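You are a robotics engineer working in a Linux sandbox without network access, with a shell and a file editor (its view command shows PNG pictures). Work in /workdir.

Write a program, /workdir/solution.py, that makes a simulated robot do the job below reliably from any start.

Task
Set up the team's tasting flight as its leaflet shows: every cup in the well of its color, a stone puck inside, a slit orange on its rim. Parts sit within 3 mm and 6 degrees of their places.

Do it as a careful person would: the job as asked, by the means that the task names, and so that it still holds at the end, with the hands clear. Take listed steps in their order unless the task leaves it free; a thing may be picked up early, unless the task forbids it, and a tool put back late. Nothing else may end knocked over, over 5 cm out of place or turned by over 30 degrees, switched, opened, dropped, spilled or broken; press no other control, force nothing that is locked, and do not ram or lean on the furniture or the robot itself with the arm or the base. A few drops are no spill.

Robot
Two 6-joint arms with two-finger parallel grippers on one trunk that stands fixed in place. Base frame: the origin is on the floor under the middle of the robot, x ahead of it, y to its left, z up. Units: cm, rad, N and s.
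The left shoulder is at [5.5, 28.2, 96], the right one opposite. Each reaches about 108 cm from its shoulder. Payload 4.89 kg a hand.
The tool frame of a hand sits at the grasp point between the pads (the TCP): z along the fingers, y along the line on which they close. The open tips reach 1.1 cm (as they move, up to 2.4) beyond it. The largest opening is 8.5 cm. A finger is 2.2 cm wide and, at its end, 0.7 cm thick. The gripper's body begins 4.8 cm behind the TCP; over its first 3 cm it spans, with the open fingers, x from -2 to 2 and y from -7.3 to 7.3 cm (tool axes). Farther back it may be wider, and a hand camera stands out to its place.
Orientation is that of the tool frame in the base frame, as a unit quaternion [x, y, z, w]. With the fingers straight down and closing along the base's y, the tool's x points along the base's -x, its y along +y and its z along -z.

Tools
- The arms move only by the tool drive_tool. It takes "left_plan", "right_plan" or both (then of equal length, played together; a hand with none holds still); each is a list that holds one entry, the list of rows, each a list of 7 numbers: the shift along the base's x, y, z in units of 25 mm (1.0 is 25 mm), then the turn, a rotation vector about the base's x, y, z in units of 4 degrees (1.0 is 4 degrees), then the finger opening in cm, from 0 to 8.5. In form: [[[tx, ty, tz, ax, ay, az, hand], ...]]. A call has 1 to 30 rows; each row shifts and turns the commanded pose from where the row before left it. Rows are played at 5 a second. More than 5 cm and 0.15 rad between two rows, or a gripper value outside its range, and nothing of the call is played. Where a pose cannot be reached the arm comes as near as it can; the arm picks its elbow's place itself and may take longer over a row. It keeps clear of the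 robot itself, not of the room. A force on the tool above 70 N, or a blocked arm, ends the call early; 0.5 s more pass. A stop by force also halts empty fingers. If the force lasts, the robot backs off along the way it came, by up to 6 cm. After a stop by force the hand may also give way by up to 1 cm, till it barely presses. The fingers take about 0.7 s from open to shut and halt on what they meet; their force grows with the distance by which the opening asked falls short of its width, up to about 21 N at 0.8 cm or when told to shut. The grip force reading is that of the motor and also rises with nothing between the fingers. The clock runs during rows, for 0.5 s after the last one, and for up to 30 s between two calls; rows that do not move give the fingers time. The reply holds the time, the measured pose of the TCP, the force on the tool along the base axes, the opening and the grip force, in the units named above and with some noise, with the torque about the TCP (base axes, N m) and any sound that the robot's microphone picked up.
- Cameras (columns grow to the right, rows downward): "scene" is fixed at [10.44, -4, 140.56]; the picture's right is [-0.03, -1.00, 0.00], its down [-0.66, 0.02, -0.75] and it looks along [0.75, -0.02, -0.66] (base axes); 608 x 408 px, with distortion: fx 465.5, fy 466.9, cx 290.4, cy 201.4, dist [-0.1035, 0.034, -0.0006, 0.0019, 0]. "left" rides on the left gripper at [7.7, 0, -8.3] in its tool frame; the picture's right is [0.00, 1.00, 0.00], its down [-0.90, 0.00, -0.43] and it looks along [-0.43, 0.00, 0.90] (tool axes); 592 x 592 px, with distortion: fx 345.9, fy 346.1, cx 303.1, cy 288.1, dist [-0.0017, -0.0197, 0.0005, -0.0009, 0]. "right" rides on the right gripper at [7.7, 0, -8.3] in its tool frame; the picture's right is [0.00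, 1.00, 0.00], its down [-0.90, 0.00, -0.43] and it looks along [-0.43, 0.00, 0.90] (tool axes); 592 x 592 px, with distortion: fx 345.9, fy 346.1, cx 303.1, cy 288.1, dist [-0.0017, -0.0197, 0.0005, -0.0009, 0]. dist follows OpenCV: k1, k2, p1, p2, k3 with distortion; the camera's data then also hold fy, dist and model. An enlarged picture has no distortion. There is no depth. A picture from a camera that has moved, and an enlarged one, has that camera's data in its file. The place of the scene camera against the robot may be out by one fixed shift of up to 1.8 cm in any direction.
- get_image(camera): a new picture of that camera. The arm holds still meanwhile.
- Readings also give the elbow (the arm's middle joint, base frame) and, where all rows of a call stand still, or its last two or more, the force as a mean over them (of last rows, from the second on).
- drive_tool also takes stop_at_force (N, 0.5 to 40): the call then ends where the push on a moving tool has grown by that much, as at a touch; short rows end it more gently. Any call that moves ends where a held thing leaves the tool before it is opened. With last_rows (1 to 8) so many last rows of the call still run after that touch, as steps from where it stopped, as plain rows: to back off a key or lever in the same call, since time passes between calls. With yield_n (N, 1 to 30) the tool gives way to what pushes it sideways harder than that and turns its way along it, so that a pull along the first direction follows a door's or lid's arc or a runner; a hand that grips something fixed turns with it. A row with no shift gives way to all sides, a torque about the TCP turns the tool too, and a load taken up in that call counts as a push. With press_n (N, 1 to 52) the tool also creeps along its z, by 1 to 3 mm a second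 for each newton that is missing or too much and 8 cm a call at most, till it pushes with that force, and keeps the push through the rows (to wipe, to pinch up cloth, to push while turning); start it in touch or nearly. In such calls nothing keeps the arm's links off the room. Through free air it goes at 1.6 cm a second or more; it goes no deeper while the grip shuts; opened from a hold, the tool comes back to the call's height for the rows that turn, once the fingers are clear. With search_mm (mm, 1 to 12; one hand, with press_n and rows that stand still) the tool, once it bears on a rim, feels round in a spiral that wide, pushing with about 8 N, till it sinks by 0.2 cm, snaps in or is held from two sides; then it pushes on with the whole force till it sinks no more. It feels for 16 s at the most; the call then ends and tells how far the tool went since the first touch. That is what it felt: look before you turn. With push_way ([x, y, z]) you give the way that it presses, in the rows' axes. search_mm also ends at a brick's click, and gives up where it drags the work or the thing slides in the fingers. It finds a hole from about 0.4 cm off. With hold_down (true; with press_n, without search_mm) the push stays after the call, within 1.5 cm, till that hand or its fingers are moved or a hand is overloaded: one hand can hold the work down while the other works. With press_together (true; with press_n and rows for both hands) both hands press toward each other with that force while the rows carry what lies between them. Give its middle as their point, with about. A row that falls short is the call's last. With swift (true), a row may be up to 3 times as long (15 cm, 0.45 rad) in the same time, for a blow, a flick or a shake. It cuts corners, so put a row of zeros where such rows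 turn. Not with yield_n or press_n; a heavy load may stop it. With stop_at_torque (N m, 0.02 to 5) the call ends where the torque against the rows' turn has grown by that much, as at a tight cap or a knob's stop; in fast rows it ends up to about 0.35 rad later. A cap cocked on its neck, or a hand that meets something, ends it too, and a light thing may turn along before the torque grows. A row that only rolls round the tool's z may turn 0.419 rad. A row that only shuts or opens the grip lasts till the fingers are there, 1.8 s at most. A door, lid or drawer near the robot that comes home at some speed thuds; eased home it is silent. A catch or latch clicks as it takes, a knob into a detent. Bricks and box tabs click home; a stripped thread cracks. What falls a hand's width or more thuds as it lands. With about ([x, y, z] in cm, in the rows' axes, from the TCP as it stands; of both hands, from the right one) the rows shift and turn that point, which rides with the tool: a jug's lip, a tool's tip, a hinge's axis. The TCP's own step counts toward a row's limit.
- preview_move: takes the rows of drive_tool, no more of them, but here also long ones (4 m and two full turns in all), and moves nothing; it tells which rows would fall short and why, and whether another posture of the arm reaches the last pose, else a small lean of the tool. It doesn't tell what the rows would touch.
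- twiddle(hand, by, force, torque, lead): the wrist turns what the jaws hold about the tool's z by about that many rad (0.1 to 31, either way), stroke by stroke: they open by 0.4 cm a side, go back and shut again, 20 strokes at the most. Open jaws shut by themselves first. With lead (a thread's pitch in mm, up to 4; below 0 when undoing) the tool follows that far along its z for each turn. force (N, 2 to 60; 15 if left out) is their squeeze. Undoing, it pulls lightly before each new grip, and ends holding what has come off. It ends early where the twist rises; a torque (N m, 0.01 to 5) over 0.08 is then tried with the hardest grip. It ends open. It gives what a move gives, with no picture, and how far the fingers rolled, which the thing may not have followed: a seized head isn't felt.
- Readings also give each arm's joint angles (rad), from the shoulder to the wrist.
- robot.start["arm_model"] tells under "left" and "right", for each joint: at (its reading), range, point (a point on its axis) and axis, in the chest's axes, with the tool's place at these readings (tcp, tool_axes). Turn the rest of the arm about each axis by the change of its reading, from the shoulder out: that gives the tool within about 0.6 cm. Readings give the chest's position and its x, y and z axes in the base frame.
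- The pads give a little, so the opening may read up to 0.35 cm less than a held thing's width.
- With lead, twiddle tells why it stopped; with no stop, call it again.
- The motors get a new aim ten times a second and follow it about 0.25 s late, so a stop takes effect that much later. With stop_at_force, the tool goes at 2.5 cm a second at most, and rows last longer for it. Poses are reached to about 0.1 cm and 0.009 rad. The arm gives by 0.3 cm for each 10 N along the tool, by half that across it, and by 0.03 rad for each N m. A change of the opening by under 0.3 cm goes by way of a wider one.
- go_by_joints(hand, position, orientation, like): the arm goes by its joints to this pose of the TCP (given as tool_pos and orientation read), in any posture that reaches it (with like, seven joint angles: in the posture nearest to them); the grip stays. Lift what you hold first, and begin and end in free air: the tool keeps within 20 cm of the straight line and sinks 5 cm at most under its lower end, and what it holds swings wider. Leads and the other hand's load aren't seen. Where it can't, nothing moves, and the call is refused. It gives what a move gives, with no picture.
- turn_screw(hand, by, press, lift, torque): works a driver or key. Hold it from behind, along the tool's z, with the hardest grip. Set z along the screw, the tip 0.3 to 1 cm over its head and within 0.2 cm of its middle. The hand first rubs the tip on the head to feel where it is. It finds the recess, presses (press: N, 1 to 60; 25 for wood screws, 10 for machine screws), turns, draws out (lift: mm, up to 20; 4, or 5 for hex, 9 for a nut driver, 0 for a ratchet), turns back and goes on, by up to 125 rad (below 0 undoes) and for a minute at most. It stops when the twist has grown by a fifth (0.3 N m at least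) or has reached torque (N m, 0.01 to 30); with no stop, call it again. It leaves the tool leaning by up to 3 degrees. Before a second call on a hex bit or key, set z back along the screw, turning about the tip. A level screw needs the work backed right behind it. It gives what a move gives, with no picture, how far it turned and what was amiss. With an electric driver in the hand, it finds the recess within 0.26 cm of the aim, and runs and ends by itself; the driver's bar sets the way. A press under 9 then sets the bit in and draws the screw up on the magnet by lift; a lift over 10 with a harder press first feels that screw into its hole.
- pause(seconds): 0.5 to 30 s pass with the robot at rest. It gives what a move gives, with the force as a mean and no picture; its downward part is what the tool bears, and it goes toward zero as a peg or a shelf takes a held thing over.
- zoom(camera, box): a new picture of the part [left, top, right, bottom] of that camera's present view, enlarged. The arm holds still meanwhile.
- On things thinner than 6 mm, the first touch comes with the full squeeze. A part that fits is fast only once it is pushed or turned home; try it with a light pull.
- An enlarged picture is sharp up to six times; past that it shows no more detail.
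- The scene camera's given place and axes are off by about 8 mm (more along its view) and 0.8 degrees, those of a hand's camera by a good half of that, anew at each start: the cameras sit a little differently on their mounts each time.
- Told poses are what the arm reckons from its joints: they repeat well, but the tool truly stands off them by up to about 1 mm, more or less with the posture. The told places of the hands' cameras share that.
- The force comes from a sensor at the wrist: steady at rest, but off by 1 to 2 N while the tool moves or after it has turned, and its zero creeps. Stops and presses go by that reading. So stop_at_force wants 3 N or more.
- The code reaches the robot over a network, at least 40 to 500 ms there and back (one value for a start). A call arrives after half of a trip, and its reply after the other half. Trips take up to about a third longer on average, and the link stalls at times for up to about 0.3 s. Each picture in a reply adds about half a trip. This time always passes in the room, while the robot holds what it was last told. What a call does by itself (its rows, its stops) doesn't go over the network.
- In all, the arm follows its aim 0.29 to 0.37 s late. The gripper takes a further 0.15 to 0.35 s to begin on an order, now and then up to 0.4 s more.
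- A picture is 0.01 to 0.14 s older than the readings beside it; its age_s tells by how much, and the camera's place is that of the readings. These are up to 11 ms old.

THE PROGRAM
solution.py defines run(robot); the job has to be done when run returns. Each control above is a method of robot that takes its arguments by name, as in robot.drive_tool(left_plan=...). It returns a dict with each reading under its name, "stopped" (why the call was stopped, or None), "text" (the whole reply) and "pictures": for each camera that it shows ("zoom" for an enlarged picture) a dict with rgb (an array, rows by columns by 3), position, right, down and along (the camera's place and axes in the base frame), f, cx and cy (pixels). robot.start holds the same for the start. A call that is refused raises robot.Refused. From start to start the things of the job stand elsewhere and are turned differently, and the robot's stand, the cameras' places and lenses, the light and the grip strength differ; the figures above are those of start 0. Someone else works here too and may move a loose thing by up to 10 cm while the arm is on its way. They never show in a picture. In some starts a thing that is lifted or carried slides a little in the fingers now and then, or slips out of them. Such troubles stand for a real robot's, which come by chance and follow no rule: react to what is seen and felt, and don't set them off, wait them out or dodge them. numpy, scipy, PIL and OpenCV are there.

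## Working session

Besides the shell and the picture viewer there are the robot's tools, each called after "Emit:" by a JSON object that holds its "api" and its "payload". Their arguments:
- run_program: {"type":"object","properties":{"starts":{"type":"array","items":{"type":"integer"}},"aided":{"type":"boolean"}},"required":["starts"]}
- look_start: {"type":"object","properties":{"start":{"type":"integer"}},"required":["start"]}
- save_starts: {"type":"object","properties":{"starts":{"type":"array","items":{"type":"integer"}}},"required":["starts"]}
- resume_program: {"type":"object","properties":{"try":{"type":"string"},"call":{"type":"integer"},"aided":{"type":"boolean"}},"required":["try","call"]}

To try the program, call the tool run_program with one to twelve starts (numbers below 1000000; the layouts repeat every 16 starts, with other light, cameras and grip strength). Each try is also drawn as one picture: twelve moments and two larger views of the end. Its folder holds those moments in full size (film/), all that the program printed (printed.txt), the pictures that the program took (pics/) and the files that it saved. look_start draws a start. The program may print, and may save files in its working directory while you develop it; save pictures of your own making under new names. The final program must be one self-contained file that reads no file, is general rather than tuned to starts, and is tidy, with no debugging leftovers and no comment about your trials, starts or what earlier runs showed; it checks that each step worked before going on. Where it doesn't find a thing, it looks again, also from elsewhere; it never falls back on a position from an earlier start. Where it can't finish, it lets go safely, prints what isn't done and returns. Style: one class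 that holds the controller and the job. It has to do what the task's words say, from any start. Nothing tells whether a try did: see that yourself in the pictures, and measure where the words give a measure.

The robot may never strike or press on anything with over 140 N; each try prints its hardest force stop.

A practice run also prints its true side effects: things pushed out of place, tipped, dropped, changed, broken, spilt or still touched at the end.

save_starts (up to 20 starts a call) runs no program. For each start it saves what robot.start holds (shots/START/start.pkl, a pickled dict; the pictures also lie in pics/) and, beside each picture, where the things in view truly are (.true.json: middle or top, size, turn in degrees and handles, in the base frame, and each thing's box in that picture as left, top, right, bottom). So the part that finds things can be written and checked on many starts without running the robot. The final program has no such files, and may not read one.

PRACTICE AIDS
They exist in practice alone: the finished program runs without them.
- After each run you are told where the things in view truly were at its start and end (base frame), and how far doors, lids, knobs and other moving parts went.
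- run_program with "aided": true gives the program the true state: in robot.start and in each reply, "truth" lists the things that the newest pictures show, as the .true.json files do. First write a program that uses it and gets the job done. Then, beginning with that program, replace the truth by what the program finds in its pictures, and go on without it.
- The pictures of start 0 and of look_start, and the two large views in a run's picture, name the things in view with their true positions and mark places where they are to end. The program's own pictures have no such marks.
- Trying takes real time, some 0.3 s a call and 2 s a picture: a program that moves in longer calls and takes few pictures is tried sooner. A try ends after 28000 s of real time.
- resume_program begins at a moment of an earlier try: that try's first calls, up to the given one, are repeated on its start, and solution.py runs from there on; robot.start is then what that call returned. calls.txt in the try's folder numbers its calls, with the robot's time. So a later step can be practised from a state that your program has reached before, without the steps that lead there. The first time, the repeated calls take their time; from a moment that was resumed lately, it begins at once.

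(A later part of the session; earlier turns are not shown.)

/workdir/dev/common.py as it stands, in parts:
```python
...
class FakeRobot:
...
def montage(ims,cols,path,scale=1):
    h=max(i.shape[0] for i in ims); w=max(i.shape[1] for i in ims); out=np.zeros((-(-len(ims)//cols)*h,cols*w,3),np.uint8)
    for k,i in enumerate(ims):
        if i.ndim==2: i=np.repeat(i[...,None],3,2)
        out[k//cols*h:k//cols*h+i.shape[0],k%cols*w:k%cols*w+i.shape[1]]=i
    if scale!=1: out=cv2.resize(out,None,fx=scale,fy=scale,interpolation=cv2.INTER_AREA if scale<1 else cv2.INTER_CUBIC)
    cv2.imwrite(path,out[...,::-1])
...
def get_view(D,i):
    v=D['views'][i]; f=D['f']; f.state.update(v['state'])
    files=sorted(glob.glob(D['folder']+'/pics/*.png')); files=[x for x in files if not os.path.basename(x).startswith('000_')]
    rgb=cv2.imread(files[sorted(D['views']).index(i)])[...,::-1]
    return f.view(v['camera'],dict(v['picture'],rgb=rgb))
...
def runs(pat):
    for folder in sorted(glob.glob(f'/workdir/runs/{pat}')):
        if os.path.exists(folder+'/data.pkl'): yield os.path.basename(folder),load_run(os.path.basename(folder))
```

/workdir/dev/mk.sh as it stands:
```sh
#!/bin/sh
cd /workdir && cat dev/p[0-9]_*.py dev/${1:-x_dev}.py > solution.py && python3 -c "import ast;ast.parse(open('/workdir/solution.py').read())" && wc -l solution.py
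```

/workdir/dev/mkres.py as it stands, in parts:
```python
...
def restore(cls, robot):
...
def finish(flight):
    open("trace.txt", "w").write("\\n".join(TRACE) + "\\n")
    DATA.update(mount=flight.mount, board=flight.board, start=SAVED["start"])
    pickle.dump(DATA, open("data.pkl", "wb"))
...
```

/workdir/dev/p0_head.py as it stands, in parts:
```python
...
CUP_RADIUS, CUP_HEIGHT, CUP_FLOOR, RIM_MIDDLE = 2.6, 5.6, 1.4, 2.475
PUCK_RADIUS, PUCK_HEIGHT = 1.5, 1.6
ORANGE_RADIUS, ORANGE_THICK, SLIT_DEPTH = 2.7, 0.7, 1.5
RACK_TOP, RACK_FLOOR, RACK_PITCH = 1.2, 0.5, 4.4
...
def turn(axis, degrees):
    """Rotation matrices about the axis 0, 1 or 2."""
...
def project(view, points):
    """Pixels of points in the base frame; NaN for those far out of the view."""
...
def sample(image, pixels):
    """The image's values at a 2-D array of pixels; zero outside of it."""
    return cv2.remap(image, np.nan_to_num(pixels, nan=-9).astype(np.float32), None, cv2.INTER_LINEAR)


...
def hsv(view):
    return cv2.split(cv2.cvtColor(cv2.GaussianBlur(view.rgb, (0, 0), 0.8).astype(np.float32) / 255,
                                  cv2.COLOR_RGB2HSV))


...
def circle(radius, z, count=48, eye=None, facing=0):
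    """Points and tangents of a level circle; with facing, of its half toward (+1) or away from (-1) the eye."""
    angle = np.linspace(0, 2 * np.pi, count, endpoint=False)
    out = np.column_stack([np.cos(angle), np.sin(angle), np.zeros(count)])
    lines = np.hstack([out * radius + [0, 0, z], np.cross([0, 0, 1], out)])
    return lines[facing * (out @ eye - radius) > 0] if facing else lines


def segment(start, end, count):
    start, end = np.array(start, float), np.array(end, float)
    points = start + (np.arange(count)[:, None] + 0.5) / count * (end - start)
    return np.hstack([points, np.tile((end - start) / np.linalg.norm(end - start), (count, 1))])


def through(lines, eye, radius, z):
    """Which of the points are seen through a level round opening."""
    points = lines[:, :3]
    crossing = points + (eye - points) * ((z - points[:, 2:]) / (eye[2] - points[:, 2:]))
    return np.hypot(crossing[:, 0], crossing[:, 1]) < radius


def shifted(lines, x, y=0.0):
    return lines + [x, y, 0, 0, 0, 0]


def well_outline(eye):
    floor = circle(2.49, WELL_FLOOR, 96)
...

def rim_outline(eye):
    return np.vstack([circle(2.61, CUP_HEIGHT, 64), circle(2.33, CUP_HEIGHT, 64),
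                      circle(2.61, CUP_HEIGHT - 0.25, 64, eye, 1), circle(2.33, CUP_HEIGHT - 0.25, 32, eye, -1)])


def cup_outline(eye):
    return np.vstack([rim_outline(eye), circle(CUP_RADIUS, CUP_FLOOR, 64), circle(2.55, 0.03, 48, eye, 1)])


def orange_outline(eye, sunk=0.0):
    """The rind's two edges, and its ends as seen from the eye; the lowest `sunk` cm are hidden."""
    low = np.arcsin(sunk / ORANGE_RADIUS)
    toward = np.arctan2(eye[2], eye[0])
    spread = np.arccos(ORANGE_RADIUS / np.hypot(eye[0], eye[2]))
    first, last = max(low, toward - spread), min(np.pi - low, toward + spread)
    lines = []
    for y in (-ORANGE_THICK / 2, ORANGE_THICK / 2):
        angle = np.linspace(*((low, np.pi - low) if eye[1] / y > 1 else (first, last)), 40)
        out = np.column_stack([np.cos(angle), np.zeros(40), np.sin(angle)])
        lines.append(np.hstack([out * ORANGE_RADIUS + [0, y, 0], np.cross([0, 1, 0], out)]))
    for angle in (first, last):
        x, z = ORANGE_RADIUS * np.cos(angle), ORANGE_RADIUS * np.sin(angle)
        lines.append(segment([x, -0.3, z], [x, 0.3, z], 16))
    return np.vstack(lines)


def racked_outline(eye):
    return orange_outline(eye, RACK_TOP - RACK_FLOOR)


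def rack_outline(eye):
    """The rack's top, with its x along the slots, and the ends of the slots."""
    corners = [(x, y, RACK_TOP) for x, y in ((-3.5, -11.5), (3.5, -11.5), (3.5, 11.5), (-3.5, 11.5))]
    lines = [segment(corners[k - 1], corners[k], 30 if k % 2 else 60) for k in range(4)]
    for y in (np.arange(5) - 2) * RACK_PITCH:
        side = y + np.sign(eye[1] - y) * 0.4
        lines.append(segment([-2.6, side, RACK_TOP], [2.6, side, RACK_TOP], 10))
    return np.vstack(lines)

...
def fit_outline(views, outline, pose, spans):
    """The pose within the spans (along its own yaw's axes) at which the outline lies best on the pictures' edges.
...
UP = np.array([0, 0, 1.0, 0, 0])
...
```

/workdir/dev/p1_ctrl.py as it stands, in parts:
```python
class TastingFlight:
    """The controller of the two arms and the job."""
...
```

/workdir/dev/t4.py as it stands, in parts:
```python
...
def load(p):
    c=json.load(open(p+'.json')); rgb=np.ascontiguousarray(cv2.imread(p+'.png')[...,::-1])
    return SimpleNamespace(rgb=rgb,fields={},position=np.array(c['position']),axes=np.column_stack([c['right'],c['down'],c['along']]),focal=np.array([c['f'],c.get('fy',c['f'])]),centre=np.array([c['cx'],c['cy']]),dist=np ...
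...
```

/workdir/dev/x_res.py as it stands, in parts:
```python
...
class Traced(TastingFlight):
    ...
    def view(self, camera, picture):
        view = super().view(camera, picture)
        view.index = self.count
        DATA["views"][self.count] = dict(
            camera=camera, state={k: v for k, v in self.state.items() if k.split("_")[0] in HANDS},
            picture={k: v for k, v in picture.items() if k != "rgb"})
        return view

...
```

Emit:
{"api": "resume_program", "payload": {"try": "012_start22", "call": 137, "aided": true}}

```text
start 22: the program ran to its end; ended at 328 s after 17 calls; force stops 0; side effects: none; picture: runs/015_start22/film.png
truly, at the start (base frame, cm): red tasting cup middle [85.0, -6.5, 76.8], turned -23.0 degrees; chilling stone puck middle [53.8, -13.5, 74.8], turned -162.0 degrees; orange half-wheel middle [75.1, -33.3, 75.9], turned 45.0 degrees; yellow tasting cup middle [39.6, 8.8, 76.8], turned 6.0 degrees; chilling stone puck middle [47.0, -3.0, 74.8], turned 178.0 degrees; orange half-wheel middle [78.2, -36.5, 75.9], turned 45.0 degrees; green tasting cup middle [92.7, -12.9, 76.8], turned -32.0 degrees; chilling stone puck middle [71.4, 9.6, 74.8], turned 60.0 degrees; orange half-wheel middle [81.3, -39.6, 75.9], turned 45.0 degrees; pink tasting cup middle [80.1, 3.3, 76.8], turned -78.0 degrees; chilling stone puck middle [72.0, -40.5, 74.8], turned 177.0 degrees; orange half-wheel middle [84.4, -42.7, 75.9], turned 45.0 degrees; blue tasting cup middle [66.9, -27.1, 76.8], turned -47.0 degrees; chilling stone puck middle [51.9, -7.6, 74.8], turned -130.0 degrees; orange half-wheel middle [87.5, -45.9, 75.9], turned 45.0 degrees; hockey stick serving board middle [74.2, -13.2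, 74.9], turned -45.0 degrees
truly, at the end (base frame, cm): red tasting cup middle [58.9, -2.2, 77.7], turned -13.0 degrees; chilling stone puck middle [58.9, -2.2, 77.1], turned -155.0 degrees; orange half-wheel middle [75.1, -33.3, 75.9], turned 45.0 degrees; yellow tasting cup middle [64.9, -8.2, 77.7], turned 6.0 degrees; chilling stone puck middle [47.0, -3.0, 74.8], turned 178.0 degrees; orange half-wheel middle [78.2, -36.5, 75.9], turned 45.0 degrees; green tasting cup middle [70.8, -14.1, 77.7], turned -33.0 degrees; chilling stone puck middle [64.9, -8.1, 77.1], turned 60.0 degrees; orange half-wheel middle [81.3, -39.6, 75.9], turned 45.0 degrees; pink tasting cup middle [76.7, -20.0, 77.7], turned -88.0 degrees; chilling stone puck middle [72.0, -40.5, 74.8], turned 177.0 degrees; orange half-wheel middle [84.4, -42.7, 75.9], turned 45.0 degrees; blue tasting cup middle [82.7, -26.0, 77.7], turned -47.0 degrees; chilling stone puck middle [51.9, -7.6, 74.8], turned -130.0 degrees; orange half-wheel middle [87.5, -45.9, 75.9], turned 45.0 degrees; hockey stick serving board middle [74.2, -13.2, 74.9], turned -45.0 degrees
start [0.15 0.92 2.9 ] 90 hand [ 0.04  0.   11.66] [-0.2  0.4  0. ]
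left -0.0783330883073603
None
-0.2 [-0.01  0.6   3.  ] 81 hand [ 0.06 -0.2   6.72] [ 0.1 -0.6  2.6]
None
-0.7 [0.   0.37 3.  ] 71 hand [ 0.02 -0.69  6.71] [ 0.4 -0.7  2.5]
None
-1.2 [0.02 0.15 3.1 ] 64 hand [ 0.03 -1.1   6.7 ] [0.4 1.4 5.3]
lifted [ 0.03 -0.07  2.2 ] 0 hand [ 0.05 -1.09 10.06] [ 0.  -0.3 -0.2]
left -0.018333088307358025
pressed [ 0.03 -0.07  2.2 ] 0 hand [ 0.02 -0.41  5.37] [0.2 0.4 0.3]
lifted [ 0.03 -0.07  2.2 ] 0 hand [ 0.01 -0.44  8.9 ] [ 0.4  0.5 -1.4]
```

```bash
cd /workdir; sed -i 's/D = 0.9/D = 1.35/; s/for y in (-0.2, -0.7, -1.2)/for y in (0.2, -0.4, -0.8, -1.05)/' dev/b_topple.py; python3 dev/mkres.py 012_start22 137 b_topple
```

```text
1290 solution.py
```

Emit:
{"api": "resume_program", "payload": {"try": "012_start22", "call": 137, "aided": true}}

```text
start 22: the program ran to its end; ended at 330 s after 19 calls; force stops 0; side effects: none; picture: runs/016_start22/film.png
truly, at the start (base frame, cm): red tasting cup middle [85.0, -6.5, 76.8], turned -23.0 degrees; chilling stone puck middle [53.8, -13.5, 74.8], turned -162.0 degrees; orange half-wheel middle [75.1, -33.3, 75.9], turned 45.0 degrees; yellow tasting cup middle [39.6, 8.8, 76.8], turned 6.0 degrees; chilling stone puck middle [47.0, -3.0, 74.8], turned 178.0 degrees; orange half-wheel middle [78.2, -36.5, 75.9], turned 45.0 degrees; green tasting cup middle [92.7, -12.9, 76.8], turned -32.0 degrees; chilling stone puck middle [71.4, 9.6, 74.8], turned 60.0 degrees; orange half-wheel middle [81.3, -39.6, 75.9], turned 45.0 degrees; pink tasting cup middle [80.1, 3.3, 76.8], turned -78.0 degrees; chilling stone puck middle [72.0, -40.5, 74.8], turned 177.0 degrees; orange half-wheel middle [84.4, -42.7, 75.9], turned 45.0 degrees; blue tasting cup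 middle [66.9, -27.1, 76.8], turned -47.0 degrees; chilling stone puck middle [51.9, -7.6, 74.8], turned -130.0 degrees; orange half-wheel middle [87.5, -45.9, 75.9], turned 45.0 degrees; hockey stick serving board middle [74.2, -13.2, 74.9], turned -45.0 degrees
truly, at the end (base frame, cm): red tasting cup middle [59.0, -2.2, 77.7], turned -13.0 degrees; chilling stone puck middle [58.9, -2.2, 77.1], turned -156.0 degrees; orange half-wheel middle [75.1, -33.3, 75.9], turned 45.0 degrees; yellow tasting cup middle [64.9, -8.2, 77.7], turned 6.0 degrees; chilling stone puck middle [47.0, -3.0, 74.8], turned 178.0 degrees; orange half-wheel middle [78.2, -36.5, 75.9], turned 45.0 degrees; green tasting cup middle [70.8, -14.1, 77.7], turned -33.0 degrees; chilling stone puck middle [64.9, -8.1, 77.1], turned 60.0 degrees; orange half-wheel middle [81.3, -39.6, 75.9], turned 45.0 degrees; pink tasting cup middle [76.7, -20.0, 77.7], turned -88.0 degrees; chilling stone puck middle [72.0, -40.5, 74.8], turned 177.0 degrees; orange half-wheel middle [84.4, -42.7, 75.9], turned 45.0 degrees; blue tasting cup middle [82.7, -26.0, 77.7], turned -47.0 degrees; chilling stone puck middle [51.9, -7.6, 74.8], turned -130.0 degrees; orange half-wheel middle [87.5, -45.9, 75.9], turned 45.0 degrees; hockey stick serving board middle [74.2, -13.2, 74.9], turned -45.0 degrees
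start [0.15 0.92 2.9 ] 90 hand [ 0.04  0.   11.67] [-0.2  0.4  0. ]
left -0.06833308830735518
None
0.2 [0.08 0.65 3.  ] 81 hand [0.06 0.25 6.8 ] [0.  0.6 4.2]
None
-0.4 [0.05 0.29 3.  ] 69 hand [ 0.1  -0.38  6.84] [-0.6  0.4  2.3]
None
-0.8 [0.07 0.06 3.  ] 61 hand [ 0.1  -0.81  6.8 ] [-0.4 -0.7  3. ]
None
-1.05 [ 0.03 -0.07  3.  ] 58 hand [ 0.03 -1.02  6.8 ] [2.2 0.8 3.2]
lifted [ 0.03 -0.07  2.2 ] 0 hand [ 0.04 -1.01 10.2 ] [ 0.2  0.1 -0.2]
left -0.02833308830734893
pressed [ 0.03 -0.07  2.2 ] 0 hand [ 0.07 -0.41  5.36] [-0.2  0.7  0.6]
lifted [ 0.03 -0.07  2.2 ] 0 hand [ 0.05 -0.42  9.01] [ 0.2  0.9 -0.9]
```

```bash
cd /workdir
ls shots/0 shots/0/pics; cat > dev/t20.py <<'EOF'
from common import *
import json
ims=[]
for n in range(16):
    st=pickle.load(open(f'/workdir/shots/{n}/start.pkl','rb')); f=TastingFlight(FakeRobot(st)); v=f.view('scene',st['pictures']['scene'])
    L=None
    for m in (n,n+16):
        for p in glob.glob(f'/workdir/shots/{m}/pics/*.true.json'):
            d=json.load(open(p)); d=d if isinstance(d,list) else d.get('things',d)
            L=L or next((t for t in d if 'leaflet' in t['name']),None)
    if L is None: print(n,'no leaflet'); ims.append(np.zeros((280,400,3),np.uint8)); continue
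    if n==0: print(L)
    c=np.array(L.get('centre',L.get('middle'))); yaw=L.get('yaw')
    A=turn(2,yaw)@turn(0,-25)
    u,w=np.arange(-23,23,0.115),np.arange(16,-16,-0.115)
    P=c+u[None,:,None]*A[:,0]+w[:,None,None]*A[:,2]-4*A[:,1]
    ims.append(cv2.remap(v.rgb,np.nan_to_num(project(v,P)).astype(np.float32),None,cv2.INTER_CUBIC))
montage(ims,4,'/workdir/pics/a.png')
EOF
cd dev; python3 t20.py
```

```text
shots/0:
pics
start.pkl

shots/0/pics:
000_left.json
000_left.png
000_left.true.json
000_right.json
000_right.png
000_right.true.json
000_scene.json
000_scene.png
000_scene.true.json
{'name': 'tasting flight leaflet', 'centre': [106.6, 5.7, 87.3], 'size': [42.0, 19.3, 26.5], 'yaw': -40.0, 'tilt': 0, 'foot_top_z': [74.0, 100.5], 'box': [144, 11, 327, 204]}
1 no leaflet
2 no leaflet
3 no leaflet
4 no leaflet
5 no leaflet
6 no leaflet
7 no leaflet
8 no leaflet
9 no leaflet
10 no leaflet
13 no leaflet
14 no leaflet
```

View /workdir/pics/a.png

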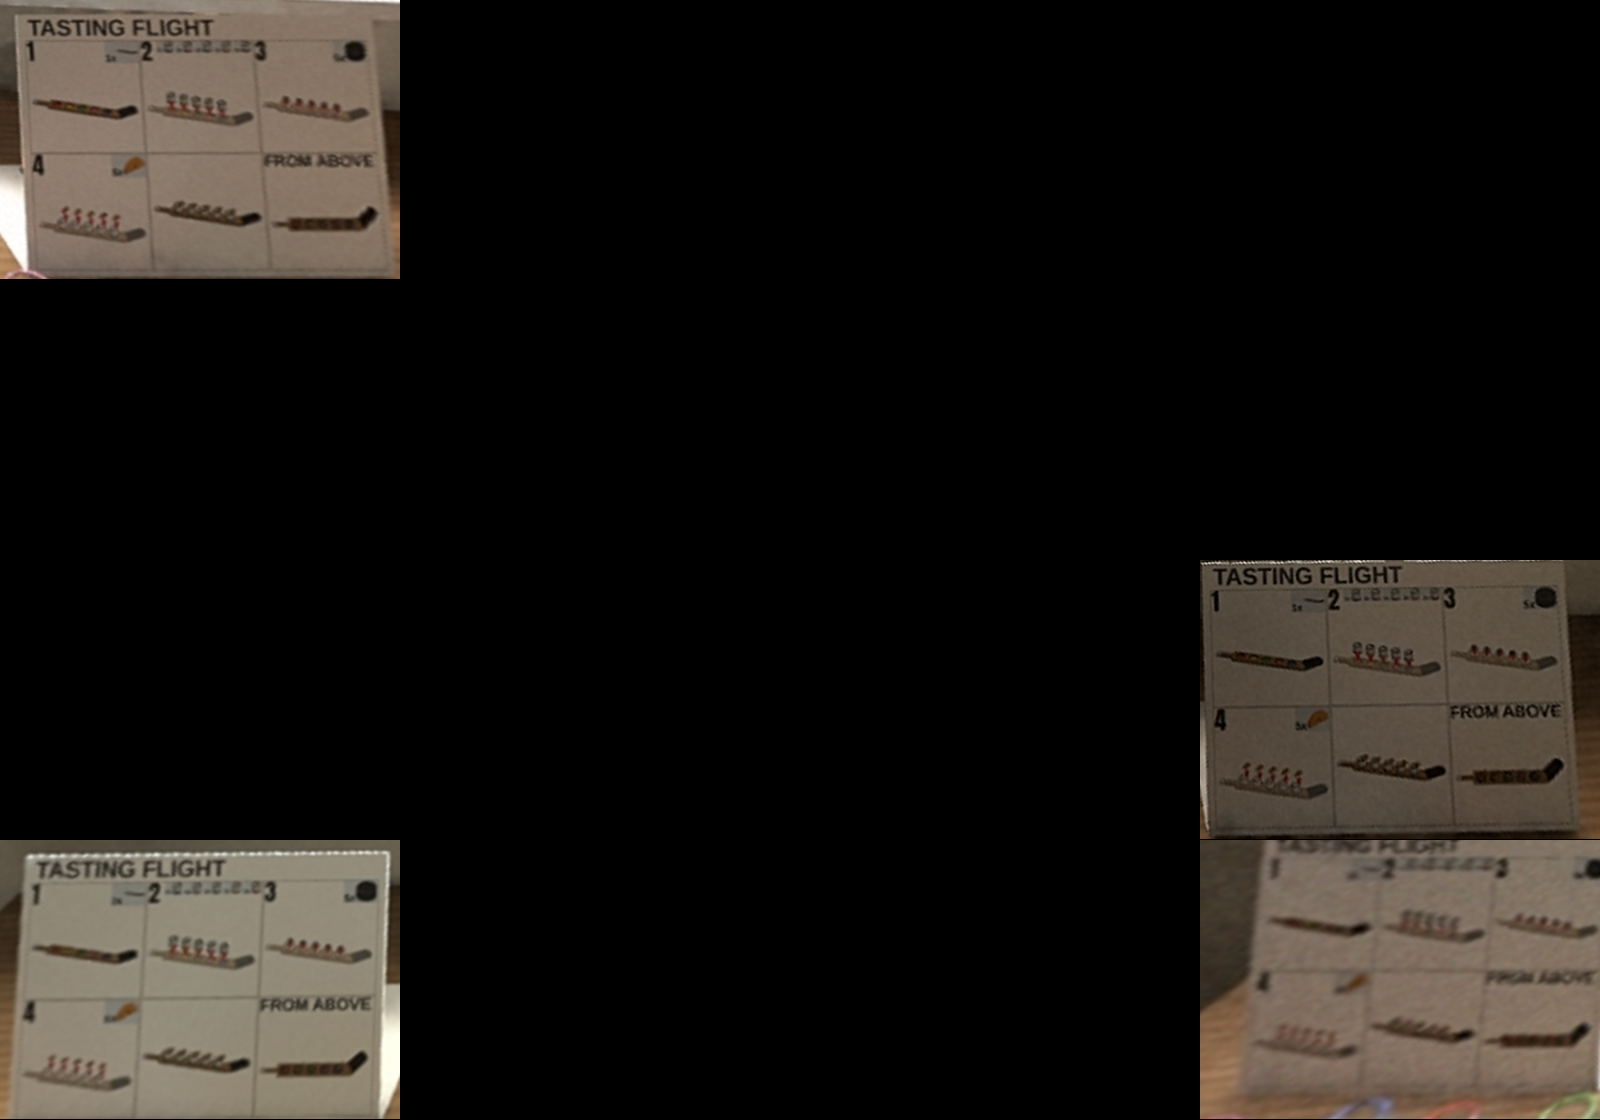

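```bash
cd /workdir; python3 - <<'EOF'
s=open('dev/p0_head.py').read()
old=s[s.index("def rim_outline"):s.index("def racked_outline")]
new='''def rim_outline(eye):
    return np.vstack([circle(2.57, CUP_HEIGHT - 0.02, 80), circle(2.31, CUP_HEIGHT - 0.02, 80),
                      circle(2.61, CUP_HEIGHT - 0.25, 48, eye, 1), circle(2.33, CUP_HEIGHT - 0.25, 32, eye, -1)])


def cup_outline(eye):
    floor = circle(2.3, CUP_FLOOR, 64)
    return np.vstack([rim_outline(eye), floor[through(floor, eye, 2.3, CUP_HEIGHT)], circle(2.61, CUP_FLOOR, 64),
                      circle(2.56, 0.05, 48, eye, 1)])


def wheel_outline(eye, radius, thickness, low):
    """The two edges of a wheel on the y axis above the angle `low`, and its ends as seen from the eye."""
    toward = np.pi / 2 - np.arctan2(eye[0], eye[2])
    spread = np.arccos(min(radius / np.hypot(eye[0], eye[2]), 1))
    first, last = max(low, toward - spread), min(np.pi - low, toward + spread)
    lines = []
    for y in (-thickness / 2, thickness / 2):
        angle = np.linspace(*((low, np.pi - low) if eye[1] / y > 1 else (first, last)), 40)
        out = np.column_stack([np.cos(angle), np.zeros(40), np.sin(angle)])
        lines.append(np.hstack([out * radius + [0, y, 0], np.cross([0, 1, 0], out)]))
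    for angle in (first, last):
        x, z = radius * np.cos(angle), radius * np.sin(angle)
        lines.append(segment([x, -0.43 * thickness, z], [x, 0.43 * thickness, z], 16))
    return np.vstack(lines)


def edgewise_outline(eye):
    """A puck that stands on its edge."""
    lift = np.array([0, 0, PUCK_RADIUS, 0, 0, 0])
    return wheel_outline(eye - lift[:3], PUCK_RADIUS - 0.02, PUCK_HEIGHT - 0.03, -np.pi / 2) + lift


def orange_outline(eye):
    return wheel_outline(eye, ORANGE_RADIUS, ORANGE_THICK, 0.0)


'''
s=s.replace(old,new).replace("    return orange_outline(eye, RACK_TOP - RACK_FLOOR)","    return wheel_outline(eye, ORANGE_RADIUS, ORANGE_THICK, np.arcsin((RACK_TOP - RACK_FLOOR) / ORANGE_RADIUS))")
s=s.replace('''def shifted(lines, x, y=0.0):
    return lines + [x, y, 0, 0, 0, 0]


''','')
open('dev/p0_head.py','w').write(s)
EOF
cat > dev/t21.py <<'EOF'
from common import *
import time
held=pickle.load(open('/tmp/held.pkl','rb')); rng=np.random.default_rng(0); E=[]
for name,i,kind,v,pose,hp,d,tilt in held:
    if kind!='cup': continue
    true=pose.copy()
    if np.linalg.norm(d)>0.25: true[:3]+=turn(2,pose[3])@(d*[1,0,1])
    guess=true+UP*(rng.uniform(0,2.1)-1.0); t=time.time()
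    q,share,seen=fit_outline([v],cup_outline,guess,[0.5,0,1.3,0,6]); e=q-true; e[:3]=e[:3]@turn(2,pose[3]); E.append([*e,share])
    if np.linalg.norm(e[:3])>0.2 or abs(e[4])>2 or share<0.8: print(name,i,round(hp[4]),e,round(share,2),round(seen,2),round(time.time()-t,2))
E=np.array(E); print(len(E),E.mean(0),E.std(0))
cups,pucks=pickle.load(open('/tmp/cp.pkl','rb'))
E=np.array([[*((r[0]-p)[:3]@turn(2,p[3])),r[1]] for n,v,p in cups for r in [fit_outline([v],cup_outline,p,[1,1,0,0,0])]]); print(E.mean(0),E.std(0),E.min(0))
EOF
cd dev; python3 t21.py
```

```text
012_start28 37 -30 [-0.12 -0.    0.28  0.    0.11] 0.98 0.75 0.26
012_start3 65 -29 [-0.2   0.    0.55  0.    0.78] 0.91 0.64 0.3
012_start8 112 0 [-0.16 -0.    0.19  0.   -0.62] 0.91 0.7 0.23
110 [-0.02 -0.    0.02  0.   -0.05  0.92] [0.05 0.   0.08 0.   0.42 0.04]
[0.   0.   0.   0.96] [0.01 0.   0.   0.02] [-0.02 -0.01  0.    0.9 ]
```

```bash
cd /workdir/dev; sed -i 's/\[0.5,0,1.3,0,6\]/[0.5,0.15,1.3,0,5]/' t21.py; sed -i '/^cups,pucks/,$d' t21.py; python3 t21.py
```

```text
012_start1 50 -45 [-0.02  0.02  0.09  0.    2.25] 1.0 0.74 0.26
012_start10 36 20 [ 0.16  0.05 -0.06  0.   -0.82] 0.78 0.79 0.3
012_start15 70 0 [ 0.13 -0.01 -0.27  0.    1.23] 0.78 0.7 0.31
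012_start15 82 0 [ 0.13  0.01 -0.31  0.   -0.39] 0.84 0.72 0.33
012_start15 85 0 [ 0.25  0.01 -0.38  0.    0.16] 0.81 0.72 0.33
012_start18 33 20 [ 0.19  0.   -0.09  0.    0.44] 0.97 0.81 0.32
012_start21 52 0 [ 0.14 -0.01 -0.3   0.    1.52] 0.78 0.72 0.29
012_start22 53 0 [ 0.32  0.06 -0.14  0.    3.23] 0.74 0.75 0.38
012_start27 124 0 [ 0.25  0.03 -0.29  0.    1.05] 0.83 0.75 0.35
012_start28 37 -30 [-0.12  0.01  0.29  0.    0.07] 0.99 0.74 0.36
012_start28 84 -10 [-0.09  0.04  0.19  0.    0.  ] 0.9 0.75 0.3
012_start7 55 20 [ 0.35  0.05 -0.17  0.   -0.02] 0.84 0.82 0.32
110 [ 0.01  0.02 -0.02  0.    0.14  0.91] [0.09 0.03 0.09 0.   0.66 0.05]
```

```bash
cd /workdir/dev; cat > t22.py <<'EOF'
from common import *
def floor_color(view,pose):
    pts=np.vstack([circle(r,CUP_FLOOR+0.0,24)[:,:3] for r in (0.4,0.9,1.4)])
    px=project(view,pose[:3]+pts)[None]; hue,sat,val=hsv(view); return np.mean(sample(sat,px)<0.25)
rows=[]
for name,D in runs('012_start*'):
    last=None
    for k,(vi,nm,pose,spans,res) in enumerate(D['fits']):
        tag='empty' if nm=='cup_outline' and spans[0]==0.25 else 'puck' if nm=='puck_outline' and spans[0]==0.95 else None
        if tag is None or (tag=='empty' and k%3) or (tag=='puck' and k%3 and res[1]>0.7): continue
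        v=get_view(D,vi[0]); mid=pose+UP*(CUP_FLOOR if tag=='empty' else 0)
        flat=fit_outline([v],puck_outline,mid,[.95,.95,0,0,0])
        edge=max((fit_outline([v],edgewise_outline,[*mid[:3],a,0],[1,1,0,12,0]) for a in range(0,180,20)),key=lambda r:r[1])
        print(name[9:],vi[0],tag,'flat %.2f edge %.2f grey %.2f'%(flat[1],edge[1],floor_color(v,mid-UP*CUP_FLOOR)),edge[0] if edge[1]>.7 else '')
EOF
python3 t22.py | sort -k3,3 -k5,5 | awk 'NR%2==1 || /\[/' | head -40
```

```text
22 137 puck flat 0.36 edge 0.73 grey 0.31 [ 59.4   -1.42  76.3  150.03   0.  ]
10 241 puck flat 0.41 edge 0.86 grey 0.39 [79.7  -1.17 76.3  -7.83  0.  ]
7 137 puck flat 0.72 edge 0.71 grey 0.79 [ 62.06   1.21  76.3  128.14   0.  ]
21 147 puck flat 0.73 edge 0.77 grey 0.75 [ 61.64   1.52  76.3  116.36   0.  ]
7 203 puck flat 0.73 edge 0.73 grey 0.83 [ 74.   -10.73  76.3  -16.36   0.  ]
28 174 puck flat 0.74 edge 0.75 grey 0.75 [ 77.86  -6.99  76.3  124.11   0.  ]
8 145 puck flat 0.77 edge 0.74 grey 0.69 [ 61.91   1.37  76.3  107.36   0.  ]
18 149 puck flat 0.78 edge 0.74 grey 0.82 [ 81.94 -26.34  76.3   91.86   0.  ]
28 136 puck flat 0.79 edge 0.69 grey 0.74 
10 192 puck flat 0.81 edge 0.75 grey 0.75 [79.84  8.3  76.3  79.11  0.  ]
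27 149 puck flat 0.81 edge 0.70 grey 0.85 
7 166 puck flat 0.81 edge 0.75 grey 0.71 [ 68.11  -4.55  76.3  103.75   0.  ]
15 247 puck flat 0.85 edge 0.73 grey 0.71 [ 47.91  44.89  76.3  167.08   0.  ]
15 181 puck flat 0.86 edge 0.73 grey 0.75 [ 64.78  45.04  76.3  115.97   0.  ]
15 138 puck flat 0.87 edge 0.72 grey 0.69 [ 56.34  44.9   76.3  111.91   0.  ]
18 186 puck flat 0.91 edge 0.74 grey 0.74 [ 75.93 -20.05  76.3   95.56   0.  ]
```

```bash
cd /workdir/dev; sed -i "s/(tag=='empty' and k%3) or (tag=='puck' and k%3 and res\[1\]>0.7)/tag=='puck' or vi[0]%3/" t22.py; python3 t22.py | sort -k5,5 | tail -8;  python3 t22.py | sort -k7,7 | tail -4
```

```text
21 117 empty flat 0.49 edge 0.43 grey 0.43 
27 111 empty flat 0.50 edge 0.42 grey 0.04 
18 117 empty flat 0.51 edge 0.44 grey 0.00 
7 90 empty flat 0.51 edge 0.45 grey 0.00 
27 84 empty flat 0.52 edge 0.42 grey 0.00 
4 84 empty flat 0.53 edge 0.43 grey 0.00 
21 39 empty flat 0.54 edge 0.41 grey 0.00 
4 57 empty flat 0.55 edge 0.45 grey 0.00 
28 87 empty flat 0.44 edge 0.44 grey 0.04 
4 57 empty flat 0.55 edge 0.45 grey 0.00 
7 90 empty flat 0.51 edge 0.45 grey 0.00 
18 57 empty flat 0.49 edge 0.47 grey 0.00 
```

```bash
cd /workdir/dev; cat > t23.py <<'EOF'
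from common import *
import collections
S=collections.defaultdict(list)
for name,D in runs(sys.argv[1]):
    for vi,nm,pose,spans,res in D['fits']: S[nm[:-8],tuple(spans)].append((round(res[1],2),name[4:],vi[0],round(res[2],2)))
for k,v in sorted(S.items()):
    v.sort(); print(k,len(v),'med',v[len(v)//2][0],' '.join(f'{a}({n[5:]}:{i})' for a,n,i,s in v[:5]),'seen>=',min(x[3] for x in v))
EOF
python3 t23.py '012_start*'
```

```text
('cup', (0.25, 0.25, 0, 0, 0)) 53 med 0.95 0.62(27:84) 0.65(18:74) 0.66(21:72) 0.74(4:57) 0.88(7:90) seen>= 1.0
('cup', (0.3, 0.3, 0, 0, 0)) 55 med 0.94 0.85(18:63) 0.88(4:46) 0.88(4:105) 0.89(18:106) 0.89(4:73) seen>= 0.77
('cup', (1.0, 0, 1.2, 0, 16)) 110 med 0.91 0.84(10:115) 0.84(22:103) 0.86(10:70) 0.86(22:99) 0.86(27:81) seen>= 0.58
('cup', (1, 1, 0, 0, 0)) 55 med 0.96 0.92(7:27) 0.93(4:26) 0.93(4:70) 0.94(7:60) 0.95(1:43) seen>= 1.0
('orange', (0.3, 0.3, 0, 6, 0)) 4 med 0.81 0.77(22:222) 0.78(15:262) 0.81(10:282) 0.87(10:267) seen>= 1.0
('orange', (1.0, 0, 1.2, 0, 0)) 20 med 0.86 0.64(10:261) 0.76(22:234) 0.78(10:264) 0.79(22:219) 0.82(10:279) seen>= 0.46
('puck', (0.3, 0.3, 0, 0, 0)) 42 med 0.99 0.05(10:198) 0.82(10:231) 0.82(7:193) 0.83(15:121) 0.84(10:123) seen>= 1.0
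('puck', (0.95, 0.95, 0, 0, 0)) 52 med 0.81 0.36(22:137) 0.41(10:241) 0.71(10:170) 0.72(7:137) 0.73(10:133) seen>= 1.0
('puck', (1.0, 0, 1.2, 0, 16)) 74 med 0.98 0.76(15:190) 0.8(18:127) 0.82(15:171) 0.82(15:193) 0.82(18:130) seen>= 0.61
('puck', (1, 1, 0, 0, 0)) 42 med 0.99 0.87(28:107) 0.87(28:161) 0.89(10:157) 0.89(15:227) 0.92(10:136) seen>= 1.0
('racked', (0.3, 0.3, 0, 0, 0)) 10 med 0.87 0.84(7:215) 0.85(15:252) 0.85(22:227) 0.87(10:288) 0.87(15:267) seen>= 1.0
('racked', (1, 1, 0, 8, 0)) 10 med 0.89 0.87(15:264) 0.88(15:249) 0.88(7:212) 0.89(18:210) 0.89(22:209) seen>= 1.0
('rim', (0.3, 0.3, 0, 0, 0)) 87 med 0.95 0.67(28:117) 0.7(18:183) 0.7(28:171) 0.74(7:178) 0.75(15:193) seen>= 0.55
('rim', (0.4, 0.4, 0, 0, 0)) 49 med 0.99 0.75(4:125) 0.8(27:158) 0.81(18:165) 0.82(18:180) 0.91(28:153) seen>= 0.72
('well', (1, 1, 0, 0, 0)) 55 med 0.86 0.75(10:33) 0.76(28:49) 0.79(10:66) 0.8(18:94) 0.82(10:111) seen>= 1.0
```

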